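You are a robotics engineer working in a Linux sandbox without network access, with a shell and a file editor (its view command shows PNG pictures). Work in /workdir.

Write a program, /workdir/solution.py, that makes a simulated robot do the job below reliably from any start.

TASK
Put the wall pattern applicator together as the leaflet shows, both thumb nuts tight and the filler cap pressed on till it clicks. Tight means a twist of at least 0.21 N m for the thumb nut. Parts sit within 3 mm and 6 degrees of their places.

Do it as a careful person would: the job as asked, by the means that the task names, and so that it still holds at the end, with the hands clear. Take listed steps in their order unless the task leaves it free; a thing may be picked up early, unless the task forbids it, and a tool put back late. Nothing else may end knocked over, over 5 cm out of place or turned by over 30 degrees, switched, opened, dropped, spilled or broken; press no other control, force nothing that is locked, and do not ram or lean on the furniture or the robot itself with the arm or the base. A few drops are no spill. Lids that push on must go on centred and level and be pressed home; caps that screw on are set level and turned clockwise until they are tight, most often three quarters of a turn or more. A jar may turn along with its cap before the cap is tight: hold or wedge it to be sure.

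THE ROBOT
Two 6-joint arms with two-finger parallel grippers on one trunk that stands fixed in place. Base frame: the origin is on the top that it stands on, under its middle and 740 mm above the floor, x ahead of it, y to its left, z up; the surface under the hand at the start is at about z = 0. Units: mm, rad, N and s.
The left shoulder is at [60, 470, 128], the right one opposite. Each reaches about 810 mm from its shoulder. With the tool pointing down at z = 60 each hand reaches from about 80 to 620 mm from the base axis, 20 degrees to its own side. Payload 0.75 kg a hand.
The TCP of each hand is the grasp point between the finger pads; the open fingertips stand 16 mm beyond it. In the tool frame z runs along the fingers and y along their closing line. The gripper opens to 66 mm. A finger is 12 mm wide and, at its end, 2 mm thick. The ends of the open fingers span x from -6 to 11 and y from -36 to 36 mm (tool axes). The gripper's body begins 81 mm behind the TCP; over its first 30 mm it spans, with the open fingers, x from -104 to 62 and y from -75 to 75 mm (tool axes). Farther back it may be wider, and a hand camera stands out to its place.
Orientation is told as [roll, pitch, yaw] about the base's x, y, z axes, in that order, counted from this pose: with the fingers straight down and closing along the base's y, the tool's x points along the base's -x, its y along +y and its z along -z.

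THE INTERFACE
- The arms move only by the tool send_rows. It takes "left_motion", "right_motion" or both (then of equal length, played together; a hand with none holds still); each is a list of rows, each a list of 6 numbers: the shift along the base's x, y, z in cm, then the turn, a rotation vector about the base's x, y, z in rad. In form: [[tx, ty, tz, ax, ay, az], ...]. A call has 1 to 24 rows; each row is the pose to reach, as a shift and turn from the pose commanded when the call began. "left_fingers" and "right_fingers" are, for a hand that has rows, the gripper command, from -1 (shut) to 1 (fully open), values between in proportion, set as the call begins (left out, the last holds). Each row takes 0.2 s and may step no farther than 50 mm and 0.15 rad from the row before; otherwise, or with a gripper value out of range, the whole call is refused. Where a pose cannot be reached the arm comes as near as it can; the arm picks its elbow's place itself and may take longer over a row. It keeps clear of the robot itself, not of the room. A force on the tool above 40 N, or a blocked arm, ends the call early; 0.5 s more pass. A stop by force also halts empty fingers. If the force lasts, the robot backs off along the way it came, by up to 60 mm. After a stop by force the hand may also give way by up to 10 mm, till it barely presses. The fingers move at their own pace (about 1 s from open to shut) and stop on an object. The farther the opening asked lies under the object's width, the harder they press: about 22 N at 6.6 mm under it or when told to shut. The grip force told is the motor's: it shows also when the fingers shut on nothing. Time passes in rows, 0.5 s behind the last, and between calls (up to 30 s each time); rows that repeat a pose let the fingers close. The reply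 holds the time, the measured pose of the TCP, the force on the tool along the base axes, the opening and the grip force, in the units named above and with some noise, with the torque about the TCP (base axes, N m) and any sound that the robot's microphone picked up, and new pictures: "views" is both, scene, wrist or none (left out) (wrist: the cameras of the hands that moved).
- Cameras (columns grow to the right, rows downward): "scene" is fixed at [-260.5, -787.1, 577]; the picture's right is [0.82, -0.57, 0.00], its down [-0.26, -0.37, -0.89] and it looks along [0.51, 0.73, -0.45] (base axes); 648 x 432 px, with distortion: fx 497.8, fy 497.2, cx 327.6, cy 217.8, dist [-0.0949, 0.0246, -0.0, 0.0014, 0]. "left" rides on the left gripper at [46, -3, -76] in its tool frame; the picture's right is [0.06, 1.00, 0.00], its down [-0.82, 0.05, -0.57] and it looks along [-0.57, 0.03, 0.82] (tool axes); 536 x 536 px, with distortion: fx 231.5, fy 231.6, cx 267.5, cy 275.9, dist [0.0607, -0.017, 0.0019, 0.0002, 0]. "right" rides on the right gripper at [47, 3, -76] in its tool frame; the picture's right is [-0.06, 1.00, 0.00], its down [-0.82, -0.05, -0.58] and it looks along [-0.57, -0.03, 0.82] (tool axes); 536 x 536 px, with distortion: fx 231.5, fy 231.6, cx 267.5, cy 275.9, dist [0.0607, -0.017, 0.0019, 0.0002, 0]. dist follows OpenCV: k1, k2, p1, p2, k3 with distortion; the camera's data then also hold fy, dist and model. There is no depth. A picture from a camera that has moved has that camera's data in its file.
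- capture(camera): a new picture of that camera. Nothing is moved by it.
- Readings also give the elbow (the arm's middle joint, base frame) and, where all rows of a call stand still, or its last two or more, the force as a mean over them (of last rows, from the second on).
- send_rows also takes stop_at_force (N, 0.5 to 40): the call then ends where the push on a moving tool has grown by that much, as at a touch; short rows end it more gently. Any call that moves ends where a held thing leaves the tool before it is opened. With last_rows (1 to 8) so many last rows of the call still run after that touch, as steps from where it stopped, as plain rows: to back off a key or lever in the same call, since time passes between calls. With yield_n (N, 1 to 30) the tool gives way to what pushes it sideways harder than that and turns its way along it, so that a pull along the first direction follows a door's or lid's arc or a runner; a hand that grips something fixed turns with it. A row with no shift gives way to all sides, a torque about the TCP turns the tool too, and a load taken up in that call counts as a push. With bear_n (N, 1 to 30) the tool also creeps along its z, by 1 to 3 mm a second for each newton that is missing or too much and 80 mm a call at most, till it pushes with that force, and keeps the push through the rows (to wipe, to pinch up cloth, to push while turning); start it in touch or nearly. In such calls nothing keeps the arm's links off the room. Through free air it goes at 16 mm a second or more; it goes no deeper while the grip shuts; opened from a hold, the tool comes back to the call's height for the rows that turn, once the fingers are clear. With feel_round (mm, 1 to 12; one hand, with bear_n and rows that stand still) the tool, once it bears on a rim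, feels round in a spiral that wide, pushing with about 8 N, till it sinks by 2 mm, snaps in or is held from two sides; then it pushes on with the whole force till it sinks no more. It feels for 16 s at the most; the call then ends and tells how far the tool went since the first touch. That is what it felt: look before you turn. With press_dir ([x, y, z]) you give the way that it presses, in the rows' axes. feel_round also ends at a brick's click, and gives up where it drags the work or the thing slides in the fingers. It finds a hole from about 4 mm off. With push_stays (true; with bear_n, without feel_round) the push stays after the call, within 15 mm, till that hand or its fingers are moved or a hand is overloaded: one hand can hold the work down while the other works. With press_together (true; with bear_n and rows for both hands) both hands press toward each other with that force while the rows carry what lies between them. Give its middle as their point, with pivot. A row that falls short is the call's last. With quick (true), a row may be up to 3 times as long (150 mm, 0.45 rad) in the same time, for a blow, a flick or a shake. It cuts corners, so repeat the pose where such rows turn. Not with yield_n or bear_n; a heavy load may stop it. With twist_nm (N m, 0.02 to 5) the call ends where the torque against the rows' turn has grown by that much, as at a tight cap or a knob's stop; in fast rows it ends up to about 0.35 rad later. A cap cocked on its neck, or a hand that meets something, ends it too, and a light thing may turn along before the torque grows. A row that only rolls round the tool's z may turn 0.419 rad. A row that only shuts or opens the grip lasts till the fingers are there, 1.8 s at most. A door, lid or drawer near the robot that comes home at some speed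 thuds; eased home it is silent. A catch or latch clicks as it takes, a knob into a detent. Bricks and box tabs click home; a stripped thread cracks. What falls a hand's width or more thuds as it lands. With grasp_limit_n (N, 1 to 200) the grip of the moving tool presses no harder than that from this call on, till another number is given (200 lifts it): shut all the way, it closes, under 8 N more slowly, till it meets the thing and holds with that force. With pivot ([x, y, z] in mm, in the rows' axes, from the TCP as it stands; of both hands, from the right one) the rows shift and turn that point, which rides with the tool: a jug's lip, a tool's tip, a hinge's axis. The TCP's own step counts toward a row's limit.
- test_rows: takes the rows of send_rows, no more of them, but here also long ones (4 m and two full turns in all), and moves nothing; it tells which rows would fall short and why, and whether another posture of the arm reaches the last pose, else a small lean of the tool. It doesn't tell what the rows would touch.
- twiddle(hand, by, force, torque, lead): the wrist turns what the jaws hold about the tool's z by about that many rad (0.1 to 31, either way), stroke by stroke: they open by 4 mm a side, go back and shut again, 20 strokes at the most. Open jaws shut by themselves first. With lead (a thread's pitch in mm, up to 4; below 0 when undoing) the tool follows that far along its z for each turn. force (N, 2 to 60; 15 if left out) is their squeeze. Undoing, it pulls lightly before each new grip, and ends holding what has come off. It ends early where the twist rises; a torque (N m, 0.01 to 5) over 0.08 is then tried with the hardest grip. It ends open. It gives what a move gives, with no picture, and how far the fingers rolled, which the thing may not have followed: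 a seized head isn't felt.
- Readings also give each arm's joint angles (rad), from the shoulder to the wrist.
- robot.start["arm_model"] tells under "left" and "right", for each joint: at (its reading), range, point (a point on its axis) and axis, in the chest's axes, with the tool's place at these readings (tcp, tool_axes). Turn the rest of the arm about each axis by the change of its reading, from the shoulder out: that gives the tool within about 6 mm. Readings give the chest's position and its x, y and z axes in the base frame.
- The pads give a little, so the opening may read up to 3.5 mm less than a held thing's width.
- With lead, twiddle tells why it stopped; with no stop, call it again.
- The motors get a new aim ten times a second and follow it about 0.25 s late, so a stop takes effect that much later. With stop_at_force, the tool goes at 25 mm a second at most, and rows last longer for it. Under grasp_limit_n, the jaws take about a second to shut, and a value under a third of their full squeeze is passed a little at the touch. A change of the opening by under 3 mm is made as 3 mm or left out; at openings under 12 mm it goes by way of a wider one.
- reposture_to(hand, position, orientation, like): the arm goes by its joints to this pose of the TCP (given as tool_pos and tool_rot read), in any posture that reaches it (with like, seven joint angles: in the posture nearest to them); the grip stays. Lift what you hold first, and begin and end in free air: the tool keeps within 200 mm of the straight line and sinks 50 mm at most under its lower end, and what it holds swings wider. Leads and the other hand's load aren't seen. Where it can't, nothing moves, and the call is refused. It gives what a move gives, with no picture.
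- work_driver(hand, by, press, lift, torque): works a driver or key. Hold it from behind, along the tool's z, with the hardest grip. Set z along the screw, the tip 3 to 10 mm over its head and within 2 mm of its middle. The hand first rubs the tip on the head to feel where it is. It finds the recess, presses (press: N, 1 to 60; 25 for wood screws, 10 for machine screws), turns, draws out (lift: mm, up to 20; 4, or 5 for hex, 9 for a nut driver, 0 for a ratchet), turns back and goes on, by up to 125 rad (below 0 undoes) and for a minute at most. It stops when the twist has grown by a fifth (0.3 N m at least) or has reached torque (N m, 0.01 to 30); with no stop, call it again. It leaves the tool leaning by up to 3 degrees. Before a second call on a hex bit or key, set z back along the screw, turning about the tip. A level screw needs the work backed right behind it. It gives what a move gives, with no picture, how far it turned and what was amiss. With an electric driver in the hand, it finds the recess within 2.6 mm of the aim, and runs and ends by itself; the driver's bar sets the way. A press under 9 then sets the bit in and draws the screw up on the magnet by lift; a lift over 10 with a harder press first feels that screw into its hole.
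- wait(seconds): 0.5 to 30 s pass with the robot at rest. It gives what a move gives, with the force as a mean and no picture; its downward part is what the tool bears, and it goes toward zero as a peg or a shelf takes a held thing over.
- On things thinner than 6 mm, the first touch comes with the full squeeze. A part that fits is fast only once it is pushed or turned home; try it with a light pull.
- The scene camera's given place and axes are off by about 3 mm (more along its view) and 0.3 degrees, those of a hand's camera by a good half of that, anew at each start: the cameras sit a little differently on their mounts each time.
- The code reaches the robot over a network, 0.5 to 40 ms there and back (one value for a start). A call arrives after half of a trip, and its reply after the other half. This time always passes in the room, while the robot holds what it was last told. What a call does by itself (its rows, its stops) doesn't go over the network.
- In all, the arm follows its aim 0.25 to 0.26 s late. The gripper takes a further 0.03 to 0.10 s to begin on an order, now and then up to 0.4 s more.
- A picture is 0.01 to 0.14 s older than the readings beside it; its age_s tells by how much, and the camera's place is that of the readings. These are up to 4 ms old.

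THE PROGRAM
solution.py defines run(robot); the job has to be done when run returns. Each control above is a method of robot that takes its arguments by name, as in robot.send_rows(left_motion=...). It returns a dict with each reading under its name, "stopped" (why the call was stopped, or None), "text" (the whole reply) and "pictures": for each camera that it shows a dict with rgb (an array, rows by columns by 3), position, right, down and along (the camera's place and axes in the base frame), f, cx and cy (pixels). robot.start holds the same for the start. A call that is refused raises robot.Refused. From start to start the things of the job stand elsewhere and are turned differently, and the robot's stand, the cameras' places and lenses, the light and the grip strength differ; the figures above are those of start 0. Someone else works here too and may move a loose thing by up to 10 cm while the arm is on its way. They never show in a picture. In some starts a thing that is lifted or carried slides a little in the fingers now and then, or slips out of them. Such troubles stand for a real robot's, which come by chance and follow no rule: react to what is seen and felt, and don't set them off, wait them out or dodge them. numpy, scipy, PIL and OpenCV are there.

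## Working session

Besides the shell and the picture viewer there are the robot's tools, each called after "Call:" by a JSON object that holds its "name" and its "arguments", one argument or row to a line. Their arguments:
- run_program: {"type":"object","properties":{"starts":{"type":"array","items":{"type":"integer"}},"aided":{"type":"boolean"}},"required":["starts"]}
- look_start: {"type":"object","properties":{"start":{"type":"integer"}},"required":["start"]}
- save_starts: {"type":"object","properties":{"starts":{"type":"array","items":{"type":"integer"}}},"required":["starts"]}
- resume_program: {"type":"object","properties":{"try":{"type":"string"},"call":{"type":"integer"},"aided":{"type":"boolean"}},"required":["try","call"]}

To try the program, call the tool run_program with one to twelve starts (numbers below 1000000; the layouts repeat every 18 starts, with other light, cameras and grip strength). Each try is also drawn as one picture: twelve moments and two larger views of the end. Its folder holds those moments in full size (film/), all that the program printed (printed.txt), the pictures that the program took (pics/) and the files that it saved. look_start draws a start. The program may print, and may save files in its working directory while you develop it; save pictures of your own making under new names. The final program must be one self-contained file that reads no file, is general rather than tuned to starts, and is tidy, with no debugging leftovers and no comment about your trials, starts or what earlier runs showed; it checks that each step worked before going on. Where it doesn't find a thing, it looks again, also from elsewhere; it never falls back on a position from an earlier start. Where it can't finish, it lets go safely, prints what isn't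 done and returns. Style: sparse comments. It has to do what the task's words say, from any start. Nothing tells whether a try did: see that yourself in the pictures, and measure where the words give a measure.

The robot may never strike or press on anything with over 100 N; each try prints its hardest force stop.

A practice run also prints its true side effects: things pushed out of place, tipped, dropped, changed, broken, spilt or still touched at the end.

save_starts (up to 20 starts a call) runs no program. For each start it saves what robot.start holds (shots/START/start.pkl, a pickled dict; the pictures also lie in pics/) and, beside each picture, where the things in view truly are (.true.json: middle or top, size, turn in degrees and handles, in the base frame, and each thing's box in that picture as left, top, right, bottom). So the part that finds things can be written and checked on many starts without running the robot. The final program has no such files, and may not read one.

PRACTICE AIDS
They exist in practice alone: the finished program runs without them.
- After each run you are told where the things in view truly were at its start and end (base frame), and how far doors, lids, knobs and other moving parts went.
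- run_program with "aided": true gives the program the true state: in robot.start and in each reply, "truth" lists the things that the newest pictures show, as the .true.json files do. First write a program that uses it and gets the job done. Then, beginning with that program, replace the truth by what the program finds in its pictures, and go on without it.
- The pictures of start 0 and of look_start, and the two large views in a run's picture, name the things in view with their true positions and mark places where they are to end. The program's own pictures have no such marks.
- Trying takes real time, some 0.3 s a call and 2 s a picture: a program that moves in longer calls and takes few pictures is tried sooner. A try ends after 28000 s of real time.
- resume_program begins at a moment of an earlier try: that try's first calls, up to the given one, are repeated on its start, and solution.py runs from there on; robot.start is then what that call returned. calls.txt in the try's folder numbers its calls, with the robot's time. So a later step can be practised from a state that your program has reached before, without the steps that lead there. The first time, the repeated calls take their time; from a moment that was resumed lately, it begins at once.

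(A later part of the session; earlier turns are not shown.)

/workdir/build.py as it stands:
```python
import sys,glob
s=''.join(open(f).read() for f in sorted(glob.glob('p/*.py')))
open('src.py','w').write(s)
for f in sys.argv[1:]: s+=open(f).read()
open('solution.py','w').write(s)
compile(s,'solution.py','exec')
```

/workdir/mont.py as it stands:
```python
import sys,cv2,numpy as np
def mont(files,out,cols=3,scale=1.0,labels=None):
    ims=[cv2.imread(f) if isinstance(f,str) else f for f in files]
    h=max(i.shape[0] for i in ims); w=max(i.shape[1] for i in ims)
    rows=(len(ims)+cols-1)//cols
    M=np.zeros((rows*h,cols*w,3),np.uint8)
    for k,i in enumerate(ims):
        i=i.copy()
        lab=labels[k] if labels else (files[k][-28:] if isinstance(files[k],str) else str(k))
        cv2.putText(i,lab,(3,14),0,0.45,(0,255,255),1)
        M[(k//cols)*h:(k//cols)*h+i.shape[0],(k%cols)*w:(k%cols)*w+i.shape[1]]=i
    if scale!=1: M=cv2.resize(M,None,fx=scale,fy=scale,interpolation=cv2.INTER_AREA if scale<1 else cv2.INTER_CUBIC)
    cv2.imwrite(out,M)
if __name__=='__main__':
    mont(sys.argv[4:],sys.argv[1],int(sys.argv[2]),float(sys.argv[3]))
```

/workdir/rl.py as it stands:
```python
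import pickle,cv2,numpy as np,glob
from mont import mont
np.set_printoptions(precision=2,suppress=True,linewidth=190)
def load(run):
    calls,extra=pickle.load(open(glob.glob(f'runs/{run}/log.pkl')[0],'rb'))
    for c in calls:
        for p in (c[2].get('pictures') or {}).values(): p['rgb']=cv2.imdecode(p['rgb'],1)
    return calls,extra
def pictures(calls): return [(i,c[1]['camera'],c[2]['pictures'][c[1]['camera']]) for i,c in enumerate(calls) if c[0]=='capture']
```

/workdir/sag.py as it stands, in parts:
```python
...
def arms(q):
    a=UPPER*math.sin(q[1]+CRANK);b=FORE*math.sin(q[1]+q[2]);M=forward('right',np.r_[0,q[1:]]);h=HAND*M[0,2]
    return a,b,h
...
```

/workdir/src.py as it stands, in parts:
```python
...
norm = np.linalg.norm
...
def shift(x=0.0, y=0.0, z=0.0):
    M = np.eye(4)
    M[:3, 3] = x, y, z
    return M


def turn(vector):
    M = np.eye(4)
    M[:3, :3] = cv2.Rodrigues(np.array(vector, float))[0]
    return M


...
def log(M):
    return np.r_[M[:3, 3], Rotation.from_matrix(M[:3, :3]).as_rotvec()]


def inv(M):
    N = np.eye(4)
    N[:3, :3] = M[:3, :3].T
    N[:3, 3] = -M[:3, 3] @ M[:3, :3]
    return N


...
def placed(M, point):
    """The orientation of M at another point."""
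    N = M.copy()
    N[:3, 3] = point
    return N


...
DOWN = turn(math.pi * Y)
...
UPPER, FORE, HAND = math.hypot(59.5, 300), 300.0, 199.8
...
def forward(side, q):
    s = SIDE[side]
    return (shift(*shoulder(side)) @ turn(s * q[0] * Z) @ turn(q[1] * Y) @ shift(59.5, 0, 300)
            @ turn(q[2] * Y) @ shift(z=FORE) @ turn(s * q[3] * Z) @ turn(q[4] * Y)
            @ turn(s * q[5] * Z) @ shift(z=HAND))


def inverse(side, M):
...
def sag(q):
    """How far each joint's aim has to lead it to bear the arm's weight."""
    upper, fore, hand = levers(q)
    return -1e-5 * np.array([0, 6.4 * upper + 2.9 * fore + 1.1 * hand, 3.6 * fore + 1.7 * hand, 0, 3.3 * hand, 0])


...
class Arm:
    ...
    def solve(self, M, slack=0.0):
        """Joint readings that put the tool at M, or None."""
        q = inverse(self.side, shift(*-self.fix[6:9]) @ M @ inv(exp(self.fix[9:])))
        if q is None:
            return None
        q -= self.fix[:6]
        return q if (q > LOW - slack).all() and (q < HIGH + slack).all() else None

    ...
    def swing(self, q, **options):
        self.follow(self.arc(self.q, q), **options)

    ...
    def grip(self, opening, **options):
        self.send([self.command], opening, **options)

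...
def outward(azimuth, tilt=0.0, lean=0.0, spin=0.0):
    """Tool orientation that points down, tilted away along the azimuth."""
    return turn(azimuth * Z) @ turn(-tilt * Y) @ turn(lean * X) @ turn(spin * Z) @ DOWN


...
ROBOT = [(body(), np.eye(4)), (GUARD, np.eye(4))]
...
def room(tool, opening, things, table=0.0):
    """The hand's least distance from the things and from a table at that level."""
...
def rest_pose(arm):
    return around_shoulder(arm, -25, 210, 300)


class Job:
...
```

```bash
cd /workdir && cat p/7_job2.py p/8_run.py
```

```text
    # ---- handling

    def sight(self, arm, part, tool):
        """Measures the part from two places on the way down to it."""
        sides = ((50, 30), (50, -30), (50, 0)) if part.kind.long else ((0, 60), (0, -60), (50, 0), (-50, 0))
        aside = [shift(z=65) @ tool @ shift(x, y, -back) for back in (15, 60) for x, y in (*sides, (0, 0))]
        above = [shift(z=z) @ tool @ shift(z=-back) for z, back in ((35, 0), (30, 15), (50, 0), (50, 30))]
        self.goal, views = (arm, tool), []
        for poses, least in (aside, 15), (above, 6):
            for M in [M for M in poses if arm.solve(M) is not None and room(M, 66, self.things()) > least][:3]:
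                with suppress(Trouble):
                    self.travel(arm, M, opening=66)
                    views.append(arm.look())
                    break
        if not views:
            raise Trouble("there is no room for the hand")
        blinds = self.blinds(part)
        found = measure(part, views, blinds)
        fits = [fit(part.shape, found.pose, [view], [0.7] * 3 + [0.01] * 3, (3, 2, 1.5), blinds) for view in views]
        scores = [found.score for found in fits]
        trace_log("pick", part, views[-1], found, log(inv(part.pose) @ found.pose))
        trace_log("last", np.array(scores), fits[-1].pose[:3, 3] - found.pose[:3, 3], found.pose[:3, 3], truth_near(apply(found.pose, part.shape.middle)))
        if min(scores) < 0.4 or np.mean(scores) < 0.55:
            self.doubt(part)
            raise Trouble("it is not where it was")
        part.pose = fits[-1].pose

    def doubt(self, part):
        part.known = False
        self.letdowns.append((part.kind, part.pose[:3, 3]))

    def pick(self, arm, part, hold, offered=False):
        tool, things, table = part.pose @ hold.pose, self.things(part), table_under(part, part.pose)
        self.goal, way = (arm, tool), way_out(tool)
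        openings = [44] if offered else [min(66, hold.width + more) for more in (16, 12, 8)]
        opening = max(openings, key=lambda width: min(4, round(room(tool, width, things, table), 1)))
        above = (apply(part.pose, part.shape.cloud) @ way).max() - apply(tool, TIPS) @ way
        above = 22 if offered else min(above, 24) + 3 if opening < hold.width + 16 else 12
        arm.grip(opening)
        self.travel(arm, shift(*max(28, above + 8) * way) @ tool)
        arm.line(shift(*(above + 5) * way) @ tool, 10)
        miss = arm.align(shift(*above * way) @ tool, PADS, 0.8)
        edgewise = hold.width > 40 and part.kind is WIPER  # the thin blade is caught only with the tips on the table
        arm.slide(-(above + miss @ way - 2) * way)

        def lag():
            return (apply(arm.tool(), PADS) - apply(tool, PADS)) @ way

        for _ in range(4):
            if (edgewise or lag() > 1.2) and not arm.meets(way):
                arm.slide(-(2 if edgewise else min(lag(), 2.5)) * way)
        trace_log("down", lag(), arm.force @ way)
        if lag() > 4 and not edgewise:
            raise Trouble("the fingers do not get down to it")
        if edgewise or arm.meets(way):
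            arm.relax()
        arm.grip(0)
        trace_log("gripped", arm.width, arm.squeeze, log(inv(tool) @ arm.tool()), arm.force)
        if not hold.width - 4 < arm.width < hold.width + 2:
            arm.grip(opening)
            self.doubt(part)
            raise Trouble("the grip missed")
        slip = log(shift(*-PADS) @ inv(arm.tool()) @ tool @ shift(*PADS)) * [1, 0, not edgewise, 0, 1, 0]
        arm.load, arm.hold, arm.origin = part, hold, part.pose
        arm.held = shift(*PADS) @ exp(slip) @ shift(*-PADS) @ inv(hold.pose)

    def see_load(self, arm, view):
        """Measures how the part sits in the fingers; it may have slid down a little."""
        part, across, up = arm.load, view.tool[:3, 1], way_out(view.tool)
        pads = shift(*apply(view.tool, (2, 0, 11)))
        pads[:3, :3] = np.c_[np.cross(across, up), across, up]
        options = dict(blinds=moved(FRAME.solids, self.frame), axes=pads)
        guess = view.tool @ arm.held
        found = fit(part.shape, guess, [view], [0.4, 0.2, 0.4, 0.006, 0.015, 0.006], (3, 2, 1.5), **options)
        if found.score < 0.8 or part.kind.long:
            aside, swing = ((0,), 0.04) if part.kind.long else ((-2.5, 0, 2.5), 0.07)
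            slides = [pads @ shift(x, 0, z) @ turn(k * swing * Y) @ inv(pads) @ guess
                      for x in aside for z in (2, 0, -2.5, -5) for k in (-1, 0, 1)]
            other = best_fit(part.shape, slides, [view], [0.3 * len(aside), 0.2, 1.5, 0.006, 0.04, 0.006], **options)
            trace_log("slide?", part, view, other, log(inv(pads) @ other.pose @ inv(guess) @ pads))
            if other.score > found.score + 0.1 and evidence(other) > evidence(found):
                found = other
        trace_log("load", part, view, found, log(inv(pads) @ found.pose @ inv(guess) @ pads))
        arm.held = inv(view.tool) @ found.pose
        part.pose = found.pose

    def see_frame(self, view):
        found = fit(FRAME, self.frame, [view], [1.5, 1.5, 1.5, 0.004, 0.004, 0.004], blinds=self.blinds(),
                    axes=placed(np.eye(4), view.tool[:3, 3]))
        trace_log("frame", None, view, found, log(inv(view.tool) @ found.pose @ inv(self.frame) @ view.tool))
        return found.pose

    def release(self, arm, gap):
        arm.load = None
        for _ in range(2):
            with suppress(Trouble):
                arm.grip(max(arm.width, arm.hold.width + gap))
                return arm.withdraw(30)

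    def let_down(self, arm, ground):
        """Lowers the load until something bears it, at that level or below, and lets go."""
        part = arm.load
        for _ in range(160):
            before = part.pose[2, 3]
            arm.slide(-2.5 * Z)
            bottom = apply(part.pose, part.shape.cloud)[:, 2].min()
            if bottom < -7 or before - part.pose[2, 3] < 1.2 and (bottom < ground or arm.force[2] > 14):
                trace_log("put", bottom, arm.force)
                arm.relax()
                return self.release(arm, 12)
        raise Trouble("nothing bears it")

    def put_down(self, arm, pose):
        part = arm.load
        self.goal = arm, pose @ inv(arm.held)
        self.travel(arm, shift(z=20) @ pose @ inv(arm.held))
        self.see_load(arm, arm.look())
        arm.line(shift(z=8) @ pose @ inv(arm.held), 10)
        self.let_down(arm, apply(pose, part.shape.cloud)[:, 2].min() + 4)
        part.pose = placed(pose, (*part.pose[:2, 3], pose[2, 3]))

    def hand_over(self, giver, pose, taker, hold):
        part = giver.load
        self.goal = giver, pose @ inv(giver.held)
        self.travel(giver, pose @ inv(giver.held))
        self.see_load(giver, giver.look())
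        tool = part.pose @ hold.pose
        self.goal = taker, tool
        self.travel(taker, tool @ shift(30, 0, -90), opening=66)
        views = [taker.look()]
        taker.line(tool @ shift(z=-35))
        views.append(taker.look())
        guesses = [part.pose @ shift(x, y, z) for x, y, z in itertools.product((-4, 0, 4), (-4, 0, 4), (-2, 2))]
        found = best_fit(part.shape, guesses, views, [4, 4, 2, 0.03, 0.1, 0.03], axes=part.pose @ shift(z=30),
                         blinds=moved(finger_solids(giver.width), giver.tool()))
        trace_log("offered", part, views[-1], found, log(inv(part.pose) @ found.pose))
        trace_log("true", part.middle, truth_near(part.middle))
        if found.score > 0.5:
            part.pose = found.pose
        self.pick(taker, part, hold, offered=True)
        giver.load = taker.origin = None
        giver.grip(66)
        giver.withdraw(60, -giver.tool()[:3, 2])
        taker.withdraw(30)

    def fetch(self, part, seat):
        """Takes the part in a grip that suits its seat; returns the arm and the seat as turned for that grip."""
        puts = self.moves(part.kind.grips, [self.frame @ seat @ twin for twin in part.kind.twins])
        sighted, relays, daring = None, 0, self.daring
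        for _ in range(16):
            if not part.known:
                self.seek(part)
            for self.daring in range(daring, 5, 2):
                move, put = self.plan(part, puts, relays)
                if move:
                    break
            if move is None and sighted:
                self.doubt(part)
                raise Trouble("there is no way to hold it")
            arm, tool = (move.arm, part.pose @ move.hold.pose) if move else self.overlook(part)
            trace_log("plan", part.kind.name, move is put, arm.side, tool[2, :3], *([move.cost, move.end[:3, 3], move.end[2, :3]] if move else []))
            distance, angle = apart(sighted[1], tool) if sighted and sighted[0] is arm else (np.inf, 0)
            if distance > 25 or angle > 0.6:
                self.sight(arm, part, tool)
                sighted = arm, tool
                continue
            self.pick(arm, part, move.hold)
            arm.withdraw(25)
            if put is None:
                self.put_down(arm, move.end)
                sighted, relays = None, relays + 1
                continue
            if put is not move:
                self.hand_over(arm, move.end, put.arm, put.hold)
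            return put.arm, inv(self.frame) @ put.end
        raise Trouble("there is no way to bring it")

    # ---- putting parts in

    def line_up(self, arm, seat):
        """Brings the load above its seat and returns that seat as seen from there."""
        height = arm.load.kind.entry
        self.goal = arm, self.frame @ seat @ inv(arm.held)
        self.travel(arm, shift(z=height + 14) @ self.frame @ seat @ inv(arm.held))
        view = arm.look()
        self.see_load(arm, view)
        goal = self.see_frame(view) @ seat
        arm.line(shift(z=height + 7) @ goal @ inv(arm.held), 10)
        return goal

    def insert(self, arm, seat):
        """Gets the load started in its seat and returns where that seat is."""
        part, entry = arm.load, arm.load.kind.entry

        def entered():
            trace_log("entered", log(inv(goal) @ part.pose) * [1, 1, 1, 57, 57, 57], arm.force)
            off = (inv(goal) @ part.pose)[:3, 3]
            return arm.clicked or off[2] < entry - 2.8 and norm(off[:2]) < 7

        arm.clicked = False
        step = 3.5 if part.kind in ROLLERS else 1.3
        for k, offset in enumerate([(0, 0), (0, 0), (0, step), (0, -step), (1.3, 0), (-1.3, 0)]):
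            if k % 4 == 0:
                goal = self.line_up(arm, seat)
            miss = arm.align(goal @ shift(*offset, entry + 2.5) @ inv(arm.held), arm.held[:3, 3],
                             angle=min(0.02, 0.5 / part.shape.radius))
            trace_log("aligned", miss, log(inv(goal) @ part.pose)[3:] / DEG)
            arm.slide(-(7.5 + miss[2]) * Z)
            if entered():
                return goal
            arm.lower(3)
            if entered():
                return goal
            if part.kind in (WIPER, BAR) or k in (1, 5) and part.kind not in ROLLERS:
                arm.send([arm.command] * 2, bear_n=6, feel_round=4, press_dir=[0, 0, -1])
                trace_log("felt", log(inv(goal) @ part.pose) * [1, 1, 1, 57, 57, 57], arm.force, say(arm))
                if entered():
                    return goal
            arm.line(shift(z=entry + 7) @ goal @ inv(arm.held), 10)
        raise Trouble("it does not go in")

    def rub(self, arm, goal, sway):
        """Moves the load to and fro along its length, so that an end that rests on the frame drops in."""
        start = shift(z=-2) @ goal @ inv(arm.held)
        path = [arm.solve(shift(*k * sway / 3 * goal[:3, 1]) @ start, 0.07)
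                for k in (0, 1, 2, 3, 3, 1, -1, -2, -3, -3, -1, 0, 0)]
        arm.follow([arm.q if q is None else q for q in path])
        trace_log("rubbed", log(inv(goal) @ arm.load.pose) * [1, 1, 1, 57, 57, 57], arm.force)

    def sink(self, arm, goal):
        part = arm.load

        def height():
            return part.pose[2, 3] - goal[2, 3] - part.kind.loose

        arm.lower(height())
        trace_log("sunk", log(inv(goal) @ part.pose) * [1, 1, 1, 57, 57, 57], arm.force)
        if part.kind in ROLLERS:
            self.rub(arm, goal, 3)
        for _ in range(2):
            if height() > 1.5:
                arm.lower(3)
                trace_log("more", log(inv(goal) @ part.pose) * [1, 1, 1, 57, 57, 57], arm.force)
        if height() > 2.5 and part.kind in (*ROLLERS, WIPER):
            self.rub(arm, goal, 7)
        arm.relax()

    def screw_down(self, arm, seat, goal):
        """Runs the nut down its stud stroke by stroke until it meets the bar, then tightens it."""
        nut, turned, stops = arm.load, 0, 0
        arm.lower(5)
        arm.load, nut.pose = None, goal
        for _ in range(16):
            start, met = arm.q[5], False
            try:
                arm.roll(2.7 - SIDE[arm.side] * start, 0.4 if turned < 27 else 0.23, twist_nm=0.12)
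            except Trouble:
                met = True
            turned, stops = turned + abs(arm.q[5] - start), stops + met
            nut.fast = turned > 6
            trace_log("stroke", turned, apply(inv(goal) @ arm.tool(), TIPS), arm.width, met, arm.stopped)
            if met or turned < 6:
                arm.relax()
            for torque in (0.3, 0.3, 0.28, 0.25) if met else ():
                self.regrip(arm, nut, seat, goal, -1.0, 0)
                tight = arm.tighten(torque)
                trace_log("tight", torque, say(arm), apply(inv(goal) @ arm.tool(), TIPS), truth_near(nut.middle))
                if tight:
                    return
            if stops == 3:
                break
            self.regrip(arm, nut, seat, goal, -2.7, 2)
        raise Trouble("the nut does not get tight")

    def regrip(self, arm, nut, seat, goal, wrist, within):
        """Lets go of the nut, winds the wrist back to that angle and grips it again, upright and centred."""
        width, centre = arm.hold.width, goal[:3, 3] + 24 * Z
        for _ in range(3):
            with suppress(Trouble):
                if arm.width < width + 8:
                    arm.grip(width + 12)
                astray = norm(arm.tool()[:3, 3] - centre) > 5
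                if astray:
                    arm.withdraw(25)
                arm.roll(wrist - SIDE[arm.side] * arm.q[5], 0.4, opening=width + 12)
                upright = placed(turn(np.cross(arm.tool()[:3, 2], -Z)) @ arm.tool(), centre)
                for z in (20, 4) if astray else ():
                    arm.line(shift(z=z) @ upright, 10)
                if astray or norm((apply(arm.tool(), TIPS) - centre)[:2]) > within:
                    arm.align(upright, PADS, 0.7)
                arm.grip(0)
                if arm.width > width - 4:
                    return
            self.release(arm, 12)
            self.locate(arm, nut, seat)
        raise Trouble("the fingers do not get hold of the nut")

    def press_home(self, arm, cap, seat):
        """Presses on the middle of the cap with the shut fingertips until it clicks."""
        for _ in range(4):
            if arm.clicked:
                break
            self.locate(arm, cap, seat)
            top = apply(cap.pose, (0, 0, 16))
            tool = min((placed(outward(heading(arm, top), tilt * DEG), top) @ shift(*-FINGER[1])
                        for tilt in (15, 25, 35, 45)), key=lambda M: strain(arm, M) or np.inf)
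            self.travel(arm, shift(z=20) @ tool, opening=0)
            with suppress(Trouble):
                arm.align(shift(z=5) @ tool, FINGER[1])
                arm.slide(-7 * Z)
                while not arm.clicked and arm.force[2] < 37 and apply(arm.tool(), FINGER[1])[2] > top[2] - 9:
                    arm.play([arm.aim() + arm.spring(FINGER[1], -4 * Z)] * 3)
                    trace_log("press", apply(arm.tool(), FINGER[1]) - top, arm.force, say(arm))
            with suppress(Trouble):
                arm.relax()
                arm.withdraw(35)
                arm.grip(66)
        cap.fast = arm.clicked
        if not cap.fast:
            raise Trouble("the cap does not click")

    def locate(self, arm, part, seat, within=12.0):
        """Looks, if need be from several sides, at a part in its seat; tells whether it is down within so many mm."""
        start, views, cloud = arm.tool(), [], part.shape.cloud
        blinds = moved(FRAME.solids, self.frame) + self.blinds(part)
        tip = 0.07 * Y * (part.kind is WIPER) + 0.05 * X * (part.kind in ROLLERS)
        for aside in 0, 45, -45:
            if aside:
                with suppress(Trouble):
                    self.travel(arm, shift(z=30) @ start @ shift(30 * part.kind.long, aside), opening=66)
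            views.append(arm.look())
            if not aside:
                goal = self.see_frame(views[0]) @ seat
            guesses = [goal @ shift(z=z + 8) @ turn(k * tip) @ shift(z=-8)
                       for z in (0, 3, 6, 9) for k in ((0, -1, 1) if tip.any() else (0,))]
            found = best_fit(part.shape, guesses, views, [0.6, 0.6, 4, 0.03, 0.03, 0.02], blinds=blinds)
            height = (apply(found.pose, cloud) - apply(goal, cloud))[:, 2].max()
            trace_log("seen", part, views[-1], found, log(inv(goal) @ found.pose))
            if found.score > (0.7 if part.kind is WIPER and not aside else 0.5) and -4 < height < within:
                break
        trace_log("truth", truth_near(apply(goal, part.shape.middle)))
        part.pose = found.pose
        if found.score < 0.45:
            part.known = part.fast = False
            raise Trouble("it is not at its place")
        return height < within

    def seat(self, part, seat):
        arm, seat = self.fetch(part, seat)
        goal = self.insert(arm, seat)
        if part.kind is NUT:
            self.screw_down(arm, seat, goal)
        else:
            with suppress(Trouble):
                self.sink(arm, goal)
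        self.release(arm, 6)
        if part.kind is CAP:
            self.press_home(arm, part, seat)
        if not self.locate(arm, part, seat, 6 if part.kind.long else 3.5):
            raise Trouble("it is not all the way down")
        part.pose, part.seated = self.frame @ seat, True

    def mount(self, kind, seat):
        """Puts a part of that kind into the seat, trying again after a mishap."""
        point, self.snags = apply(self.frame @ seat, (0, 0, 0)), []
        for attempt in range(8):
            loose = [part for part in self.parts if part.kind is kind and not part.seated]
            part = min(loose, key=lambda part: (part.known, norm(part.middle - point) if part.known else 0))
            self.daring = min(4, max(0, attempt - 1))
            try:
                return self.seat(part, seat)
            except Trouble as trouble:
                trace_log("TROUBLE", kind.name, trouble)
                if attempt == 7 or part.fast:
                    raise
                self.snags.append(self.goal)
                self.empty_hands()

    def empty_hands(self):
        """Backs the hands out and sets down what they hold."""
        for arm in sorted(self.arms, key=lambda arm: arm.load is not None):
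            with suppress(Trouble):
                if not arm.parked:
                    arm.relax()
                    if not arm.load:
                        arm.grip(min(66, arm.width + 8))
                    if self.gap(arm, arm.tool(), self.things(arm.load)) < 15:
                        arm.withdraw(35)
            if arm.load:
                self.set_aside(arm)

    def set_aside(self, arm):
        """Sets the load down on free table, else where it came from, else right below."""
        part = arm.load
        rest = max(part.kind.rests, key=lambda M: -(M @ inv(arm.held))[2, 2] + 0.3 * M[2, 2])
        free, back = [M @ rest for M in self.places(part, rest)], [] if arm.origin is None else [arm.origin]
        for poses in (back, free) if part.kind in ROLLERS else (free, back):
            for move in self.some(part, (move for move in self.moves([arm.hold], poses) if move.arm is arm), 2):
                with suppress(Trouble):
                    if arm.load:
                        self.put_down(arm, move.end)
        if arm.load:
            part.known = False
            with suppress(Trouble):
                self.let_down(arm, 4)
        if arm.load:
            raise Trouble("there is nowhere to set it down")


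def run(robot):
    job, done = Job(robot), 0
    try:
        job.prepare()
        for kind, seat in STEPS:
            job.mount(kind, seat)
            done += 1
    except Trouble as trouble:
        print(f"Stopped: {trouble}. Not done:", ", ".join(kind.name for kind, _ in STEPS[done:]))
        with suppress(Trouble):
            job.empty_hands()
    for arm in job.arms:
        if job.frame is not None:
            with suppress(Trouble):
                job.park(arm)
```

```bash
cd /workdir && cat p/4_calib.py dev0.py dev1.py dev2.py c3.py lg.py rp.py
```

```text
# ---------------------------------------------------------------- calibration

def heading(arm, point):
    x, y, _ = point - shoulder(arm.side)
    return math.atan2(y, x)


def outward(azimuth, tilt=0.0, lean=0.0, spin=0.0):
    """Tool orientation that points down, tilted away along the azimuth."""
    return turn(azimuth * Z) @ turn(-tilt * Y) @ turn(lean * X) @ turn(spin * Z) @ DOWN


def around_shoulder(arm, azimuth, radius, z, tilt=0):
    a = SIDE[arm.side] * azimuth * DEG
    x, y, _ = shoulder(arm.side)
    return placed(outward(a, tilt * DEG), (x + radius * math.cos(a), y + radius * math.sin(a), z))


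def viewpoint(arm, point, distance, tilt=0, lean=0, spin=0):
    """Joints that show the point above the fingertips, tilting farther as the reach needs it."""
    for more in range(0, 65, 5):
        R = outward(heading(arm, point), (tilt + more) * DEG, lean * DEG, spin * DEG)
        q = arm.solve(placed(R, point - R[:3, :3] @ (arm.mount[:3, 3] + distance * np.array([-0.15, 0, 0.99]))))
        if q is not None and q[2] > 0.65:
            return q
    return None


def find_mount(arm, views):
    """Finds how the camera sits on the hand from the fingers' outline."""
    blend = copy.copy(views[0])
    blend.rgb = np.mean([view.rgb for view in views], 0)
    guesses = [blend.pose @ shift(*offset) @ blend.back @ blend.tool
               for offset in itertools.product((-4, -2, 0, 2, 4), (-4, -2, 0, 2, 4), (-3, 3))]
    found = best_fit(finger_shape(blend.width), guesses, [blend], [2, 2, 2, 0.002, 0.002, 0.002],
                     reaches=(6, 5, 3, 2), blinds=None, axes=blend.pose)
    if found.score > 0.5:
        arm.mount = inv(found.pose) @ blend.pose


def frame_outline(views):
    """Rough middle and turn (but for quarter turns) of the green frame."""
    x, y = np.meshgrid(np.arange(0, 800, 4.0), np.arange(-600, 600, 4.0))
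    grid = np.stack([x, y, np.full_like(x, TOP - 10)], -1)
    votes, seen = 0, 0
    for view in views:
        pixels = view.pixels(grid)
        free = view.sample(view.free, pixels)
        votes, seen = votes + free * view.tints_at(pixels)[..., TINTS["green"]], seen + free
    mask = cv2.morphologyEx((votes > 0.45 * seen).astype(np.uint8), cv2.MORPH_OPEN, np.ones((7, 7)))
    n, labels, stats, _ = cv2.connectedComponentsWithStats(mask)
    if n < 2 or stats[1:, 4].max() < 1200:
        return None
    middle, _, angle = cv2.minAreaRect(grid[labels == 1 + stats[1:, 4].argmax()][:, :2].astype(np.float32))
    return shift(*middle) @ turn(angle * DEG * Z)


def sight_frame(view, guesses, wide):
    """Fits the frame in one picture and keeps the result to calibrate that arm."""
    if wide:
        tips = [(0, 0, 0), (0.05, 0, 0), (-0.05, 0, 0), (0, 0.05, 0), (0, -0.05, 0)]
        eye = shift(*view.eye)
        guesses = [eye @ turn(tip) @ inv(eye) @ M @ turn(a * Z)
                   for M in guesses for tip in tips for a in np.arange(-0.09, 0.1, 0.03)]
        guesses = [placed(M, (*view.ground(view.pixels(M[:3, 3]), 0)[0, :2], 0)) for M in guesses]
    guesses = search(FRAME, guesses, [view], 44 if wide else 14, 2, 4 if wide else 1)
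    M = best_fit(FRAME, guesses, [view], [15] * 3 + [0.06] * 3, reaches=(8, 6, 4, 3, 2)).pose
    found = fit(FRAME, M, [view], [15] * 3 + [0.06] * 3, (2, 1.5), axes=M)
    if found.score < 0.65 or found.count < 150:
        return None
    lever = inv(found.pose) @ view.pose
    carry = np.block([[np.eye(3), np.cross(np.eye(3), lever[:3, 3])], [np.zeros((3, 3)), np.eye(3)]])
    spread = np.linalg.inv(found.information) + carry @ np.diag([0.25 ** 2] * 3 + [6e-4 ** 2] * 3) @ carry.T
    view.arm.sightings.append((view.q, lever, np.linalg.cholesky(np.linalg.inv(spread)).T))
    return found.pose


def calibrate(arms, frame):
    """Fits each arm's errors and the frame's pose to all sightings; returns that pose."""
    doubt = np.r_[[0.05] * 6, [4] * 3, [0.6] * 3, [0.003] * 3]

    def pose(x):
        return shift(*x[:2]) @ turn(x[2] * Z)

    def misfit(x):
        out = []
        for arm, fix in zip(arms, x[3:].reshape(2, -1)):
            out.append(fix / doubt)
            for q, lever, weight in arm.sightings:
                out.append(weight @ log(lever @ inv(arm.tool(q, fix) @ arm.mount) @ pose(x)))
        return np.concatenate(out)

    start = np.r_[frame[:2, 3], math.atan2(frame[1, 0], frame[0, 0]), arms[0].fix, arms[1].fix]
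    x = least_squares(misfit, start, loss="soft_l1", f_scale=3, x_scale=np.r_[5, 5, 0.02, doubt, doubt],
                      ftol=1e-3, max_nfev=15).x
    arms[0].fix, arms[1].fix = x[3:].reshape(2, -1)
    return pose(x)


import pickle, traceback
np.set_printoptions(precision=2, suppress=True, linewidth=170)
class Tap:
    """records every call"""
    def __init__(s, robot):
        s.r = robot; s.start = robot.start; s.Refused = robot.Refused; s.calls = [('start', {}, s.strip(robot.start))]
    def strip(s, d):
        d = dict(d)
        if d.get('pictures'): d['pictures'] = {k: {**v, 'rgb': cv2.imencode('.png', v['rgb'])[1]} for k, v in d['pictures'].items()}
        return d
    def __getattr__(s, name):
        def f(**kw):
            r = getattr(s.r, name)(**kw); s.calls.append((name, kw, s.strip(r)))
            if (r.get('t') or 0) > LIMIT[0]: raise RuntimeError('dev time limit')
            return r
        return f
LIMIT = [2100]; LOG = []; TAP = [None]; TXT = []; SNAPS = {}
def trace_log(tag, *a):
    n = len(TAP[0].calls) - 1 if TAP[0] else 0
    if len(a) > 2 and isinstance(a[1], View):
        part, v, f = a[:3]
        LOG.append((n, tag, part.kind.name if part else 'frame', v.arm.side, v.tool, v.pose, v.width, f.pose))
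        a = (part.kind.name if part else '', 'score %.2f/%d' % (f.score, f.count), *[x * [1, 1, 1, 57.3, 57.3, 57.3] for x in a[3:]])
    TXT.append(' '.join([str(n), tag] + [('%.2f' % x if isinstance(x, float) else str(x)) for x in a]))
KINDS = {'bearing block': BLOCK, 'keeper bar': BAR, 'paint wiper': WIPER, 'thumb nut': NUT, 'filler cap': CAP, 'pattern roller': PATTERN, 'sponge roller': SPONGE, 'scoop roller': SCOOP}
def say(arm): return [l for l in arm.text.split('\n') if not l.startswith(('left_', 'right_', 'chest', 'left j', 'right j', 't:'))]
def truth_near(point):
    T = [c[2]['truth'] for c in TAP[0].calls if 'truth' in c[2]][-32:] if TAP[0] else []
    for some in T[::-1]:
        t = min(some, key=lambda t: norm(np.array(t['centre']) - point), default=None)
        if t and norm(np.array(t['centre']) - point) < 25: return '%s %s yaw %s tilt %s' % (t['name'], t['centre'], t['yaw'], t['tilt'])
def snapshot(job):
    return dict(frame=job.frame.tolist(), parts=[(None if p.pose is None else p.pose.tolist(), p.known, p.seated) for p in job.parts],
                arms=[dict(fix=a.fix.tolist(), mount=a.mount.tolist(), command=a.command.tolist(), parked=a.parked) for a in job.arms],
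                clutter=[c.cloud.astype(int).tolist() for c in job.clutter])
def restore(robot, S):
    job = Job.__new__(Job); job.frame = np.array(S['frame']); job.arms = []; job.letdowns = []; job.snags = []; job.goal = (None, None); job.clutter = []; job.daring = 0
    job.parts = [Part(kind) for kind, _ in STEPS] + [Part(STAND)]
    for p, (M, known, seated) in zip(job.parts, S['parts']): p.pose, p.known, p.seated = None if M is None else np.array(M), known, seated
    for c in S['clutter']:
        if c: job.clutter.append(Shape(1)); job.clutter[-1].cloud = np.array(c, float)
    for side, A in zip(SIDE, S['arms']):
        a = Arm.__new__(Arm); a.robot, a.side, a.clicked, a.origin = robot, side, False, None; a.read(robot.start); a.checks = 2; a.sightings = []; a.load = a.hold = a.held = None
        a.fix, a.mount, a.command, a.parked = np.array(A['fix']), np.array(A['mount']), np.array(A['command']), A['parked']; job.arms.append(a)
    return job
_mount = Job.mount
def mount(job, kind, seat):
    C = TAP[0].calls; n = max(k for k, c in enumerate(C) if c[0] not in ('capture', 'test_rows')); step = next(k for k, s in enumerate(STEPS) if s[1] is seat)
    SNAPS[step] = dict(snapshot(job), call=n, step=step); trace_log('STEP', step, kind.name, 't', C[n][2]['t'])
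    return _mount(job, kind, seat)
Job.mount = mount
def logged(main):
    def run(robot):
        robot = TAP[0] = Tap(robot)
        try: main(robot)
        except Exception: trace_log('CRASH', traceback.format_exc())
        finally: open('log.txt', 'w').write('\n'.join(TXT) + '\n'); pickle.dump((robot.calls, (LOG, SNAPS)), open('log.pkl', 'wb'))
    return run
run = logged(run)
def main(robot):
    job = Job(robot); job.prepare()
    for kind, seat in STEPS:
        try: job.mount(kind, seat)
        except Trouble as e: print('FAILED', kind.name, e); trace_log('FAILED', kind.name, e); job.empty_hands()
    for arm in job.arms: job.park(arm)
run = logged(main)

# test harness: lets go of some parts in the air, so that the recovery gets practised
LIMIT[0] = 3000
DROPS = {}
_insert = Job.insert
def insert(job, arm, seat):
    step = max(SNAPS)
    if not DROPS:
        rng = DROPS['rng'] = np.random.default_rng(int(abs(job.frame[0, 3]) * 1000))
        DROPS['steps'] = set(rng.choice([0, 2, 4, 10, 11, 12, 13, 14], 4, replace=False).tolist()) if rng.random() < SHARE else set()
        trace_log('DROPS', DROPS['steps'])
    if step in DROPS['steps']:
        DROPS['steps'].remove(step); rng = DROPS['rng']; part = arm.load
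        P = job.places(part, part.kind.rests[0])
        for _ in range(300):
            a = rng.uniform(0, 6.3); M = shift(z=rng.uniform(30, 70)) @ P[rng.integers(len(P))] @ turn(rng.uniform(0.7, 1.2) * (X * rng.choice([-1, 1]) if part.kind is BAR else np.array([math.cos(a), math.sin(a), 0])))
            T = M @ inv(arm.held); s = strain(arm, T)
            if s is not None and s < 4 and room(T, 66, job.things(part)) > 8:
                job.travel(arm, T); trace_log('DROP', part.kind.name, M[:3, 3]); arm.grip(60)
                arm.load, part.known = None, False; raise Trouble('dropped for the test')
    return _insert(job, arm, seat)
Job.insert = insert
SHARE = 0.5
"""python3 c3.py runs.. -> v/c3_<run>.pkl : all sight events (small parts) ; events(glob) yields (run,n,job,part,views,truth,logged pose)"""
from rp import *
import sys,glob
def events(pat='*'):
    for f in sorted(glob.glob(f'v/c3_{pat}.pkl')):
        for E in pickle.load(open(f,'rb')):
            run,n,S,name,prior,pose,V,truth,start=E
            r=Replay([('start',{},start)]);job=restore(r,S);kind=[k for k in vars(src).values() if isinstance(k,Kind) and k.name==name][0]
            for p in job.parts:
                if p.kind is kind and not p.seated and (p.pose is None or norm(p.middle-apply(pose,kind.shape.middle))<30): p.known=False
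            part=Part(kind,prior);views=[]
            for side,reply,pic in V:
                a=[a for a in job.arms if a.side==side][0];a.read(reply);views.append(View(a,{**pic,'rgb':cv2.imdecode(pic['rgb'],1)}))
            yield run,n,job,part,views,truth,pose
if __name__=='__main__':
  for run in sys.argv[1:]:
    calls,(LOG,SN)=pickle.load(open(f'runs/{run}/log.pkl','rb'));L=open(f'runs/{run}/log.txt').read().split('\n');out=[]
    for e in LOG:
        if e[1]!='pick': continue
        n=e[0];S=[s for s in SN.values() if s['call']<n][-1]
        m=max(int(l.split()[0]) for l in L if ' plan ' in l and int(l.split()[0])<n)
        ns=[k for k in range(m+1,n+1) if calls[k][0]=='capture']
        strip=lambda d:{k:v for k,v in d.items() if k not in('pictures','truth')}
        V=[(e[3],strip([c for c in calls[:k] if c[0]!='capture'][-1][2]),calls[k][2]['pictures'][e[3]]) for k in ns]
        l=[l for l in L if l.startswith(f'{n} pick')][0];d=np.array(l[l.index('[')+1:l.index(']')].split(),float)/[1,1,1,57.3,57.3,57.3]
        prior=e[7]@inv(exp(d));nm='paint wiper' if e[2]=='wiper' else e[2];sh=KINDS[nm].shape;mid=apply(e[7],sh.middle)
        T=[t for k in list(range(n,max(0,n-12),-1))+list(range(n,min(n+14,len(calls)))) for t in calls[k][2].get('truth',[]) if t['name']==nm and norm(t['centre']-mid)<30]
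        out.append((run,n,S,e[2],prior,e[7],V,T[0] if T else None,V[0][1]))
    pickle.dump(out,open(f'v/c3_{run}.pkl','wb'))
"""python3 lg.py run step [maxlines] [grep-out]"""
import sys,re
L=open(f'runs/{sys.argv[1]}/log.txt').read().split('\n');on=False;out=[]
for l in L:
    w=l.split()
    if len(w)>2 and w[1]=='STEP': on=w[2] in sys.argv[2].split(',')
    if on and not(len(sys.argv)>4 and len(w)>1 and w[1] in sys.argv[4].split(',')): out.append(re.sub(r'\[ ','[',re.sub(r' +',' ',l)).replace('; the commanded pose is now the measured one','')[:170])
print('\n'.join(out[:int(sys.argv[3]) if len(sys.argv)>3 else 60]))
from rl import *
import src,time,os
exec(open('dev0.py').read(),src.__dict__)
from src import *
class Replay:
    """replays a log; motion calls are matched loosely: jump to the reading before the next capture"""
    Refused=KeyError
    def __init__(s,calls): s.calls=calls[:1];s.all=calls;s.start=calls[0][2];s.n=0
    def nextcap(s): return next((n for n in range(s.n+1,len(s.all)) if s.all[n][0]=='capture'),len(s.all))
    def send_rows(s,**kw):
        side='left' if 'left_motion' in kw else 'right';n=s.nextcap()
        return [c for c in s.all[:n] if c[0]!='capture'][-1][2]
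    def capture(s,**kw):
        s.n=s.nextcap();s.calls=s.all[:s.n+1];assert s.all[s.n][1]==kw;return s.all[s.n][2]
def views_at(job,calls,ns):
    A={a.side:a for a in job.arms};V=[]
    for n in ns:
        a=A[calls[n][1]['camera']];a.read([c for c in calls[:n] if c[0]!='capture'][-1][2]);V.append(View(a,calls[n][2]['pictures'][a.side]))
    return V
def job_at(run,step):
    calls,(LOG,S)=load(run);r=Replay(calls);r.start=calls[S[step]['call']][2];return restore(r,S[step]),calls,LOG
```

```bash
cd /workdir && python3 lg.py 029_start242 11 30 entered,aligned,frame,last,down; cat tx.py; python3 tx.py 029_start242 715 716 717 | cut -c1-260
```

```text
699 STEP 11 keeper bar t 1331.40
699 plan keeper bar True right [-0. -0.01 -1. ] 0.16 [321.3 -26.57 70. ] [0. 0. 1.]
704 pick keeper bar score 0.88/394 [1.55 0.63 4.21 6.54 4.1 0.71]
704 plan keeper bar True right [0.1 -0.12 -0.99] 0.19 [321.3 -26.57 70. ] [0. 0. 1.]
712 gripped 19.20 25.00 [0.33 -0.33 1.29 -0. 0. 0. ] [0.4 0.4 0. ]
716 TROUBLE keeper bar stopped in row 15 (right hand): the arm was blocked (forearm on the robot's body)
724 slide? keeper bar score 0.91/118 [-0.12 0.09 1.53 -0.09 -0.23 0.31]
724 load keeper bar score 0.91/118 [-0.12 0.09 1.53 -0.09 -0.23 0.31]
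728 put -1.12 [-1.2 -0.9 6.1]
731 plan keeper bar True right [-0.08 -0.12 -0.99] 0.16 [321.3 -26.57 70. ] [0. 0. 1.]
735 pick keeper bar score 0.92/394 [-0.19 0.37 0.23 -5.51 -0.11 -0.26]
735 plan keeper bar True right [-0.08 -0.03 -1. ] 0.16 [321.3 -26.57 70. ] [0. 0. 1.]
742 gripped 19.20 24.70 [-0.25 -0.4 1.31 0. 0. -0. ] [0.3 1.4 1. ]
745 slide? keeper bar score 0.95/110 [0.18 0.02 0.41 -0.01 0.18 -0.07]
745 load keeper bar score 0.95/110 [0.21 0.02 0.32 -0.02 0.12 -0.07]
757 sunk [-0.58 -0.21 3.07 0.01 0.47 -0.18] [0.1 0. -0.1]
758 more [-0.37 0.41 -0.62 -0.04 0.47 0.12] [-1.2 -0.8 1.6]
762 seen keeper bar score 0.97/117 [-0.29 0.44 -0.31 -0.35 0.34 -0.04]
762 truth keeper bar [315.0, -27.0, 75.0] yaw 90.0 tilt 0
from rl import *
import sys
calls,_=pickle.load(open(f'runs/{sys.argv[1]}/log.pkl','rb'))
for n in map(int,sys.argv[2:]):
    c=calls[n];print(n,{k:(v if 'motion' not in k else len(v)) for k,v in c[1].items()},[l for l in c[2]['text'].split('\n') if not l.startswith(('left_','right_','chest','t:'))],[(c[2][s+'_tool_pos'],c[2][s+'_joint angles']) for s in ('left','right') if s+'_motion' in c[1]])
715 {'right_motion': 24} ["right joints allow a turn about the tool's z of: [5.061, -0.873]"] [([196.8, -64.1, 217.5], [1.574, 0.225, 0.0, 1.501, -0.766, 1.539, -2.145])]
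716 {'right_motion': 21} ["right hand out of reach, approached as far as the arm can: row 14 (row 14: the arm would meet the robot's body; short by 25.0 mm and 0.0 rad)", "right joints allow a turn about the tool's z of: [1.222, -0.175]", 'the right forearm le
717 {'right_motion': 1} ["right joints allow a turn about the tool's z of: [1.222, -0.175]", 'the right forearm leant on something, up to 23 N', 'hardest press of base, trunk or arm so far: 47 N', 'stops so far: 1'] [([130.9, 8.3, 198.8], [1.768, 0.374, 0.0, 1
```

```bash
cd /workdir && cat > m32.py <<'E'
from rl import *
import src
from src import *
np.set_printoptions(precision=2,suppress=True,linewidth=170)
calls,_=pickle.load(open('runs/029_start242/log.pkl','rb'))
for n in (714,715,716,717,718):
    r=calls[n][2];q=np.delete(r['right_joint angles'],2)
    el=np.array(r['right_elbow']);T=forward('right',q);w=T[:3,3]-HAND*T[:3,2]
    pts=el+np.linspace(0,1,20)[:,None]*(w-el);k=norm(pts[:,:2],axis=1).argmin()
    print(n,q,'elbow',el,'wrist',w,'tcp',T[:3,3],'nearest',pts[k],norm(pts[k,:2]).round(1))
print([l for l in calls[716][2]['text'].split('\n') if not l.startswith(('left_','right_','chest','t:'))])
E
python3 m32.py; grep -l "forearm\|upper arm" runs/*/log.txt | head; grep -h -c "robot's body" runs/02[89]*/log.txt | tr '\n' ' '; ls runs/029_start242/ runs/029_start242/film | head -30
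```

```text
714 [ 1.04  0.13  1.49 -0.3   1.67 -0.34] elbow [ 109.  -384.9  418. ] wrist [ 259.64 -125.96  402.  ] tcp [ 295.98 -182.25  213.77] nearest [ 251.71 -139.59  402.85] 287.8
715 [ 1.57  0.23  1.5  -0.77  1.54 -2.15] elbow [  59.9 -344.9  407.1] wrist [ 58.65 -48.68 360.79] tcp [197.14 -64.2  217.62] nearest [ 58.65 -48.68 360.79] 76.2
716 [ 1.77  0.37  1.44 -0.97  1.44 -2.85] elbow [  28.  -307.9  384.8] wrist [-29.37 -22.68 313.28] tcp [131.48   8.31 198.89] nearest [-29.37 -22.68 313.28] 37.1
717 [ 1.77  0.37  1.44 -0.97  1.44 -2.85] elbow [  27.9 -308.1  386.1] wrist [-29.37 -22.68 313.28] tcp [131.28   8.19 198.57] nearest [-29.37 -22.68 313.28] 37.1
718 [ 1.77  0.37  1.44 -0.97  1.45 -2.85] elbow [  27.9 -308.1  386.1] wrist [-30.27 -22.86 313.28] tcp [131.03   6.08 198.98] nearest [-30.27 -22.86 313.28] 37.9
["right hand out of reach, approached as far as the arm can: row 14 (row 14: the arm would meet the robot's body; short by 25.0 mm and 0.0 rad)", "right joints allow a turn about the tool's z of: [1.222, -0.175]", 'the right forearm leant on something, up to 47 N', 'hardest press of base, trunk or arm so far: 47 N', 'stops so far: 1', "stopped in row 15 (right hand): the arm was blocked (forearm on the robot's body); the commanded pose is now the measured one"]
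runs/029_start242/log.txt
0 0 0 0 0 0 0 0 0 0 0 0 0 0 0 0 0 0 1 0 runs/029_start242/:
calls.txt
film
film.png
log.pkl
log.txt
pics
printed.txt
solution.py

runs/029_start242/film:
00_0s.png
01_52s.png
02_112s.png
03_221s.png
04_350s.png
05_550s.png
06_767s.png
07_1006s.png
08_1240s.png
09_1525s.png
10_1885s.png
11_2312s.png
```

```bash
cd /workdir && cat >> m32.py <<'E'
r=calls[715][2];q=np.delete(r['right_joint angles'],2);C=forward('right',q+sag(q))
for k,row in enumerate(calls[716][1]['right_motion']):
    M=placed(turn(row[3:])@C,C[:3,3]+10*np.array(row[:3]));qq=inverse('right',M)
    if k%3==0 or k==20: print(k,qq,M[:3,3],M[:3,3]-HAND*M[:3,2],round(room(M,20,ROBOT),1))
E
python3 m32.py | tail -8; grep DROP runs/029_start242/log.txt
```

```text
0 [ 1.6   0.21  1.49 -0.79  1.54 -2.22] [190.76 -59.08 228.2 ] [ 49.32 -51.14 369.08] -7.2
3 [ 1.66  0.23  1.49 -0.84  1.52 -2.45] [170.29 -44.93 231.37] [ 20.88 -49.47 363.94] -28.6
6 [ 1.73  0.24  1.49 -0.9   1.51 -2.68] [147.82 -31.55 234.89] [ -7.98 -49.85 358.63] -39.3
9 [ 1.79  0.25  1.49 -0.95  1.5  -2.87] [127.6  -21.2  238.06] [-32.15 -51.79 354.1 ] -39.8
12 [ 1.76  0.39  1.4  -0.97  1.44 -2.84] [134.92  15.4  205.52] [-25.15 -16.78 320.69] -37.6
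15 [ 1.72  0.6   1.23 -0.98  1.38 -2.81] [142.42  65.79 148.49] [-17.8   33.35 263.36] -32.5
18 [ 1.7   0.82  1.   -0.98  1.37 -2.84] [148.51 107.9   99.01] [-11.45  76.24 214.47] 3.7
20 [ 1.7   0.84  0.97 -0.98  1.38 -2.84] [149.11 112.    94.37] [-10.84  80.31 209.83] 7.1
113 DROPS {10, 11, 4, 13}
393 DROP bearing block [ 260.   -120.     57.42]
658 DROP keeper bar [160.   120.    62.64]
977 DROP thumb nut [160.   -80.    33.94]
```

```bash
cd /workdir && cat > dev_t.py <<'E'

def run(robot):
    job = Job(robot); rng = np.random.default_rng(1); out = []
    for arm in job.arms: arm.swing(arm.solve(rest_pose(arm)), opening=66)
    arm = job.arms[1]
    arm.swing(arm.solve(placed(outward(1.2, 0.2), (170, -120, 150))))
    for opening in 66, 30:
        arm.grip(opening); n = 0
        while n < 450:
            a = rng.uniform(-2.0, 0.9); r = rng.uniform(55, 150); z = rng.choice([rng.uniform(10, 30), rng.uniform(30, 130)])
            t = rng.uniform(0, 0.95); d = rng.uniform(0, 6.28)
            M = placed(turn(t * np.array([math.cos(d), math.sin(d), 0])) @ turn(rng.uniform(0, 6.28) * Z) @ DOWN, (r * math.cos(a), r * math.sin(a), z))
            if arm.solve(M, -0.1) is None: continue
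            g = room(M, opening, ROBOT, -np.inf)
            if not -6 < g < 40: continue
            n += 1; S = arm.command
            rows = [[float(v) for v in (*(P - S)[:3, 3] / 10, *log(P @ inv(S))[3:])] for P in (shift(60 * math.cos(a), 60 * math.sin(a), 40) @ M, M)]
            try: txt = robot.test_rows(right_motion=rows)['text']
            except robot.Refused as e: txt = 'REF ' + str(e)
            out.append((opening, M, g, txt))
    pickle.dump(out, open('keep.pkl', 'wb'))
    print(out[0][3][:300])
E
python3 build.py dev0.py dev_t.py
```

```text
(no output)
```

Call:
{"name": "run_program", "arguments": {
  "starts": [0]
}}

```text
start 0: the program ran to its end; ended at 18 s after 905 calls; force stops 0; side effects: none; picture: runs/030_start0/film.png
truly, at the start (base frame, mm): bearing block middle [219.0, -264.0, 13.0], turned 48.0 degrees; bearing block middle [549.0, -219.0, 13.0], turned -92.0 degrees; bearing block middle [115.0, -191.0, 13.0], turned -117.0 degrees; bearing block middle [62.0, -175.0, 13.0], turned -22.0 degrees; bearing block middle [322.0, -322.0, 13.0], turned -143.0 degrees; bearing block middle [384.0, -97.0, 13.0], turned -116.0 degrees; pattern roller middle [351.0, 375.0, 40.0], turned -90.0 degrees; sponge roller middle [441.0, 375.0, 40.0], turned -90.0 degrees; scoop roller middle [261.0, 375.0, 40.0], turned -90.0 degrees; keeper bar middle [436.0, -403.0, 5.0], turned 70.0 degrees; keeper bar middle [299.0, -157.0, 5.0], turned -165.0 degrees; paint wiper middle [461.0, -210.0, 28.0], turned -90.0 degrees; thumb nut middle [610.0, -180.0, 8.0], turned 58.0 degrees; thumb nut middle [135.0, 62.0, 8.0], turned 88.0 degrees; filler cap middle [584.0, -39.0, 8.0], turned -50.0 degrees; applicator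 frame middle [387.0, 80.0, 48.0], turned -90.0 degrees
truly, at the end (base frame, mm): bearing block middle [219.0, -264.0, 13.0], turned 48.0 degrees; bearing block middle [549.0, -219.0, 13.0], turned -92.0 degrees; bearing block middle [115.0, -191.0, 13.0], turned -117.0 degrees; bearing block middle [62.0, -175.0, 13.0], turned -22.0 degrees; bearing block middle [322.0, -322.0, 13.0], turned -143.0 degrees; bearing block middle [384.0, -97.0, 13.0], turned -116.0 degrees; pattern roller middle [351.0, 375.0, 40.0], turned -90.0 degrees; sponge roller middle [441.0, 375.0, 40.0], turned -90.0 degrees; scoop roller middle [261.0, 375.0, 40.0], turned -90.0 degrees; keeper bar middle [436.0, -403.0, 5.0], turned 70.0 degrees; keeper bar middle [299.0, -157.0, 5.0], turned -165.0 degrees; paint wiper middle [461.0, -210.0, 28.0], turned -90.0 degrees; thumb nut middle [610.0, -180.0, 8.0], turned 58.0 degrees; thumb nut middle [135.0, 62.0, 8.0], turned 88.0 degrees; filler cap middle [584.0, -39.0, 8.0], turned -50.0 degrees; applicator frame middle [387.0, 80.0, 48.0], turned -90.0 degrees
right hand would fall short: row 1 (row 1: the arm is stretched; short by 21.0 mm and 0.105 rad; another posture of the arm reaches the last pose)
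```

```bash
cd /workdir && cat > m33.py <<'E'
import pickle,re,collections
from src import *
np.set_printoptions(precision=2,suppress=True,linewidth=170)
D=pickle.load(open('runs/030_start0/keep.pkl','rb'))
print(collections.Counter(re.sub(r'[-\d.]+','#',t)[:150] for *_,t in D).most_common(8))
E
python3 m33.py
```

```text
[('every row is in reach', 730), ("right hand would fall short: row # (row #: the arm would meet the robot's body; short by # mm and # rad; no clear posture reaches the last pose from h", 61), ('right hand would fall short: row #, # (row #: joint # at its end (# is at the shoulder); short by # mm and # rad; another posture of the arm reaches t', 41), ('right hand would fall short: row # (row #: the arm is stretched; short by # mm and # rad; another posture of the arm reaches the last pose)', 34), ('right hand would fall short: row #, # (row #: the arm is stretched; short by # mm and # rad; another posture of the arm reaches the last pose)', 10), ('right hand would fall short: row # (row #: joint # at its end (# is at the shoulder); short by # mm and # rad; another posture of the arm reaches the ', 10), ('right hand would fall short: row #, # (row #: joint # at its end (# is at the shoulder); short by # mm and # rad; no clear posture reaches the last po', 7), ("right hand would fall short: row # (row #: the arm would meet the robot's body; short by # mm and # rad; another posture of the arm reaches the last p", 2)]
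```

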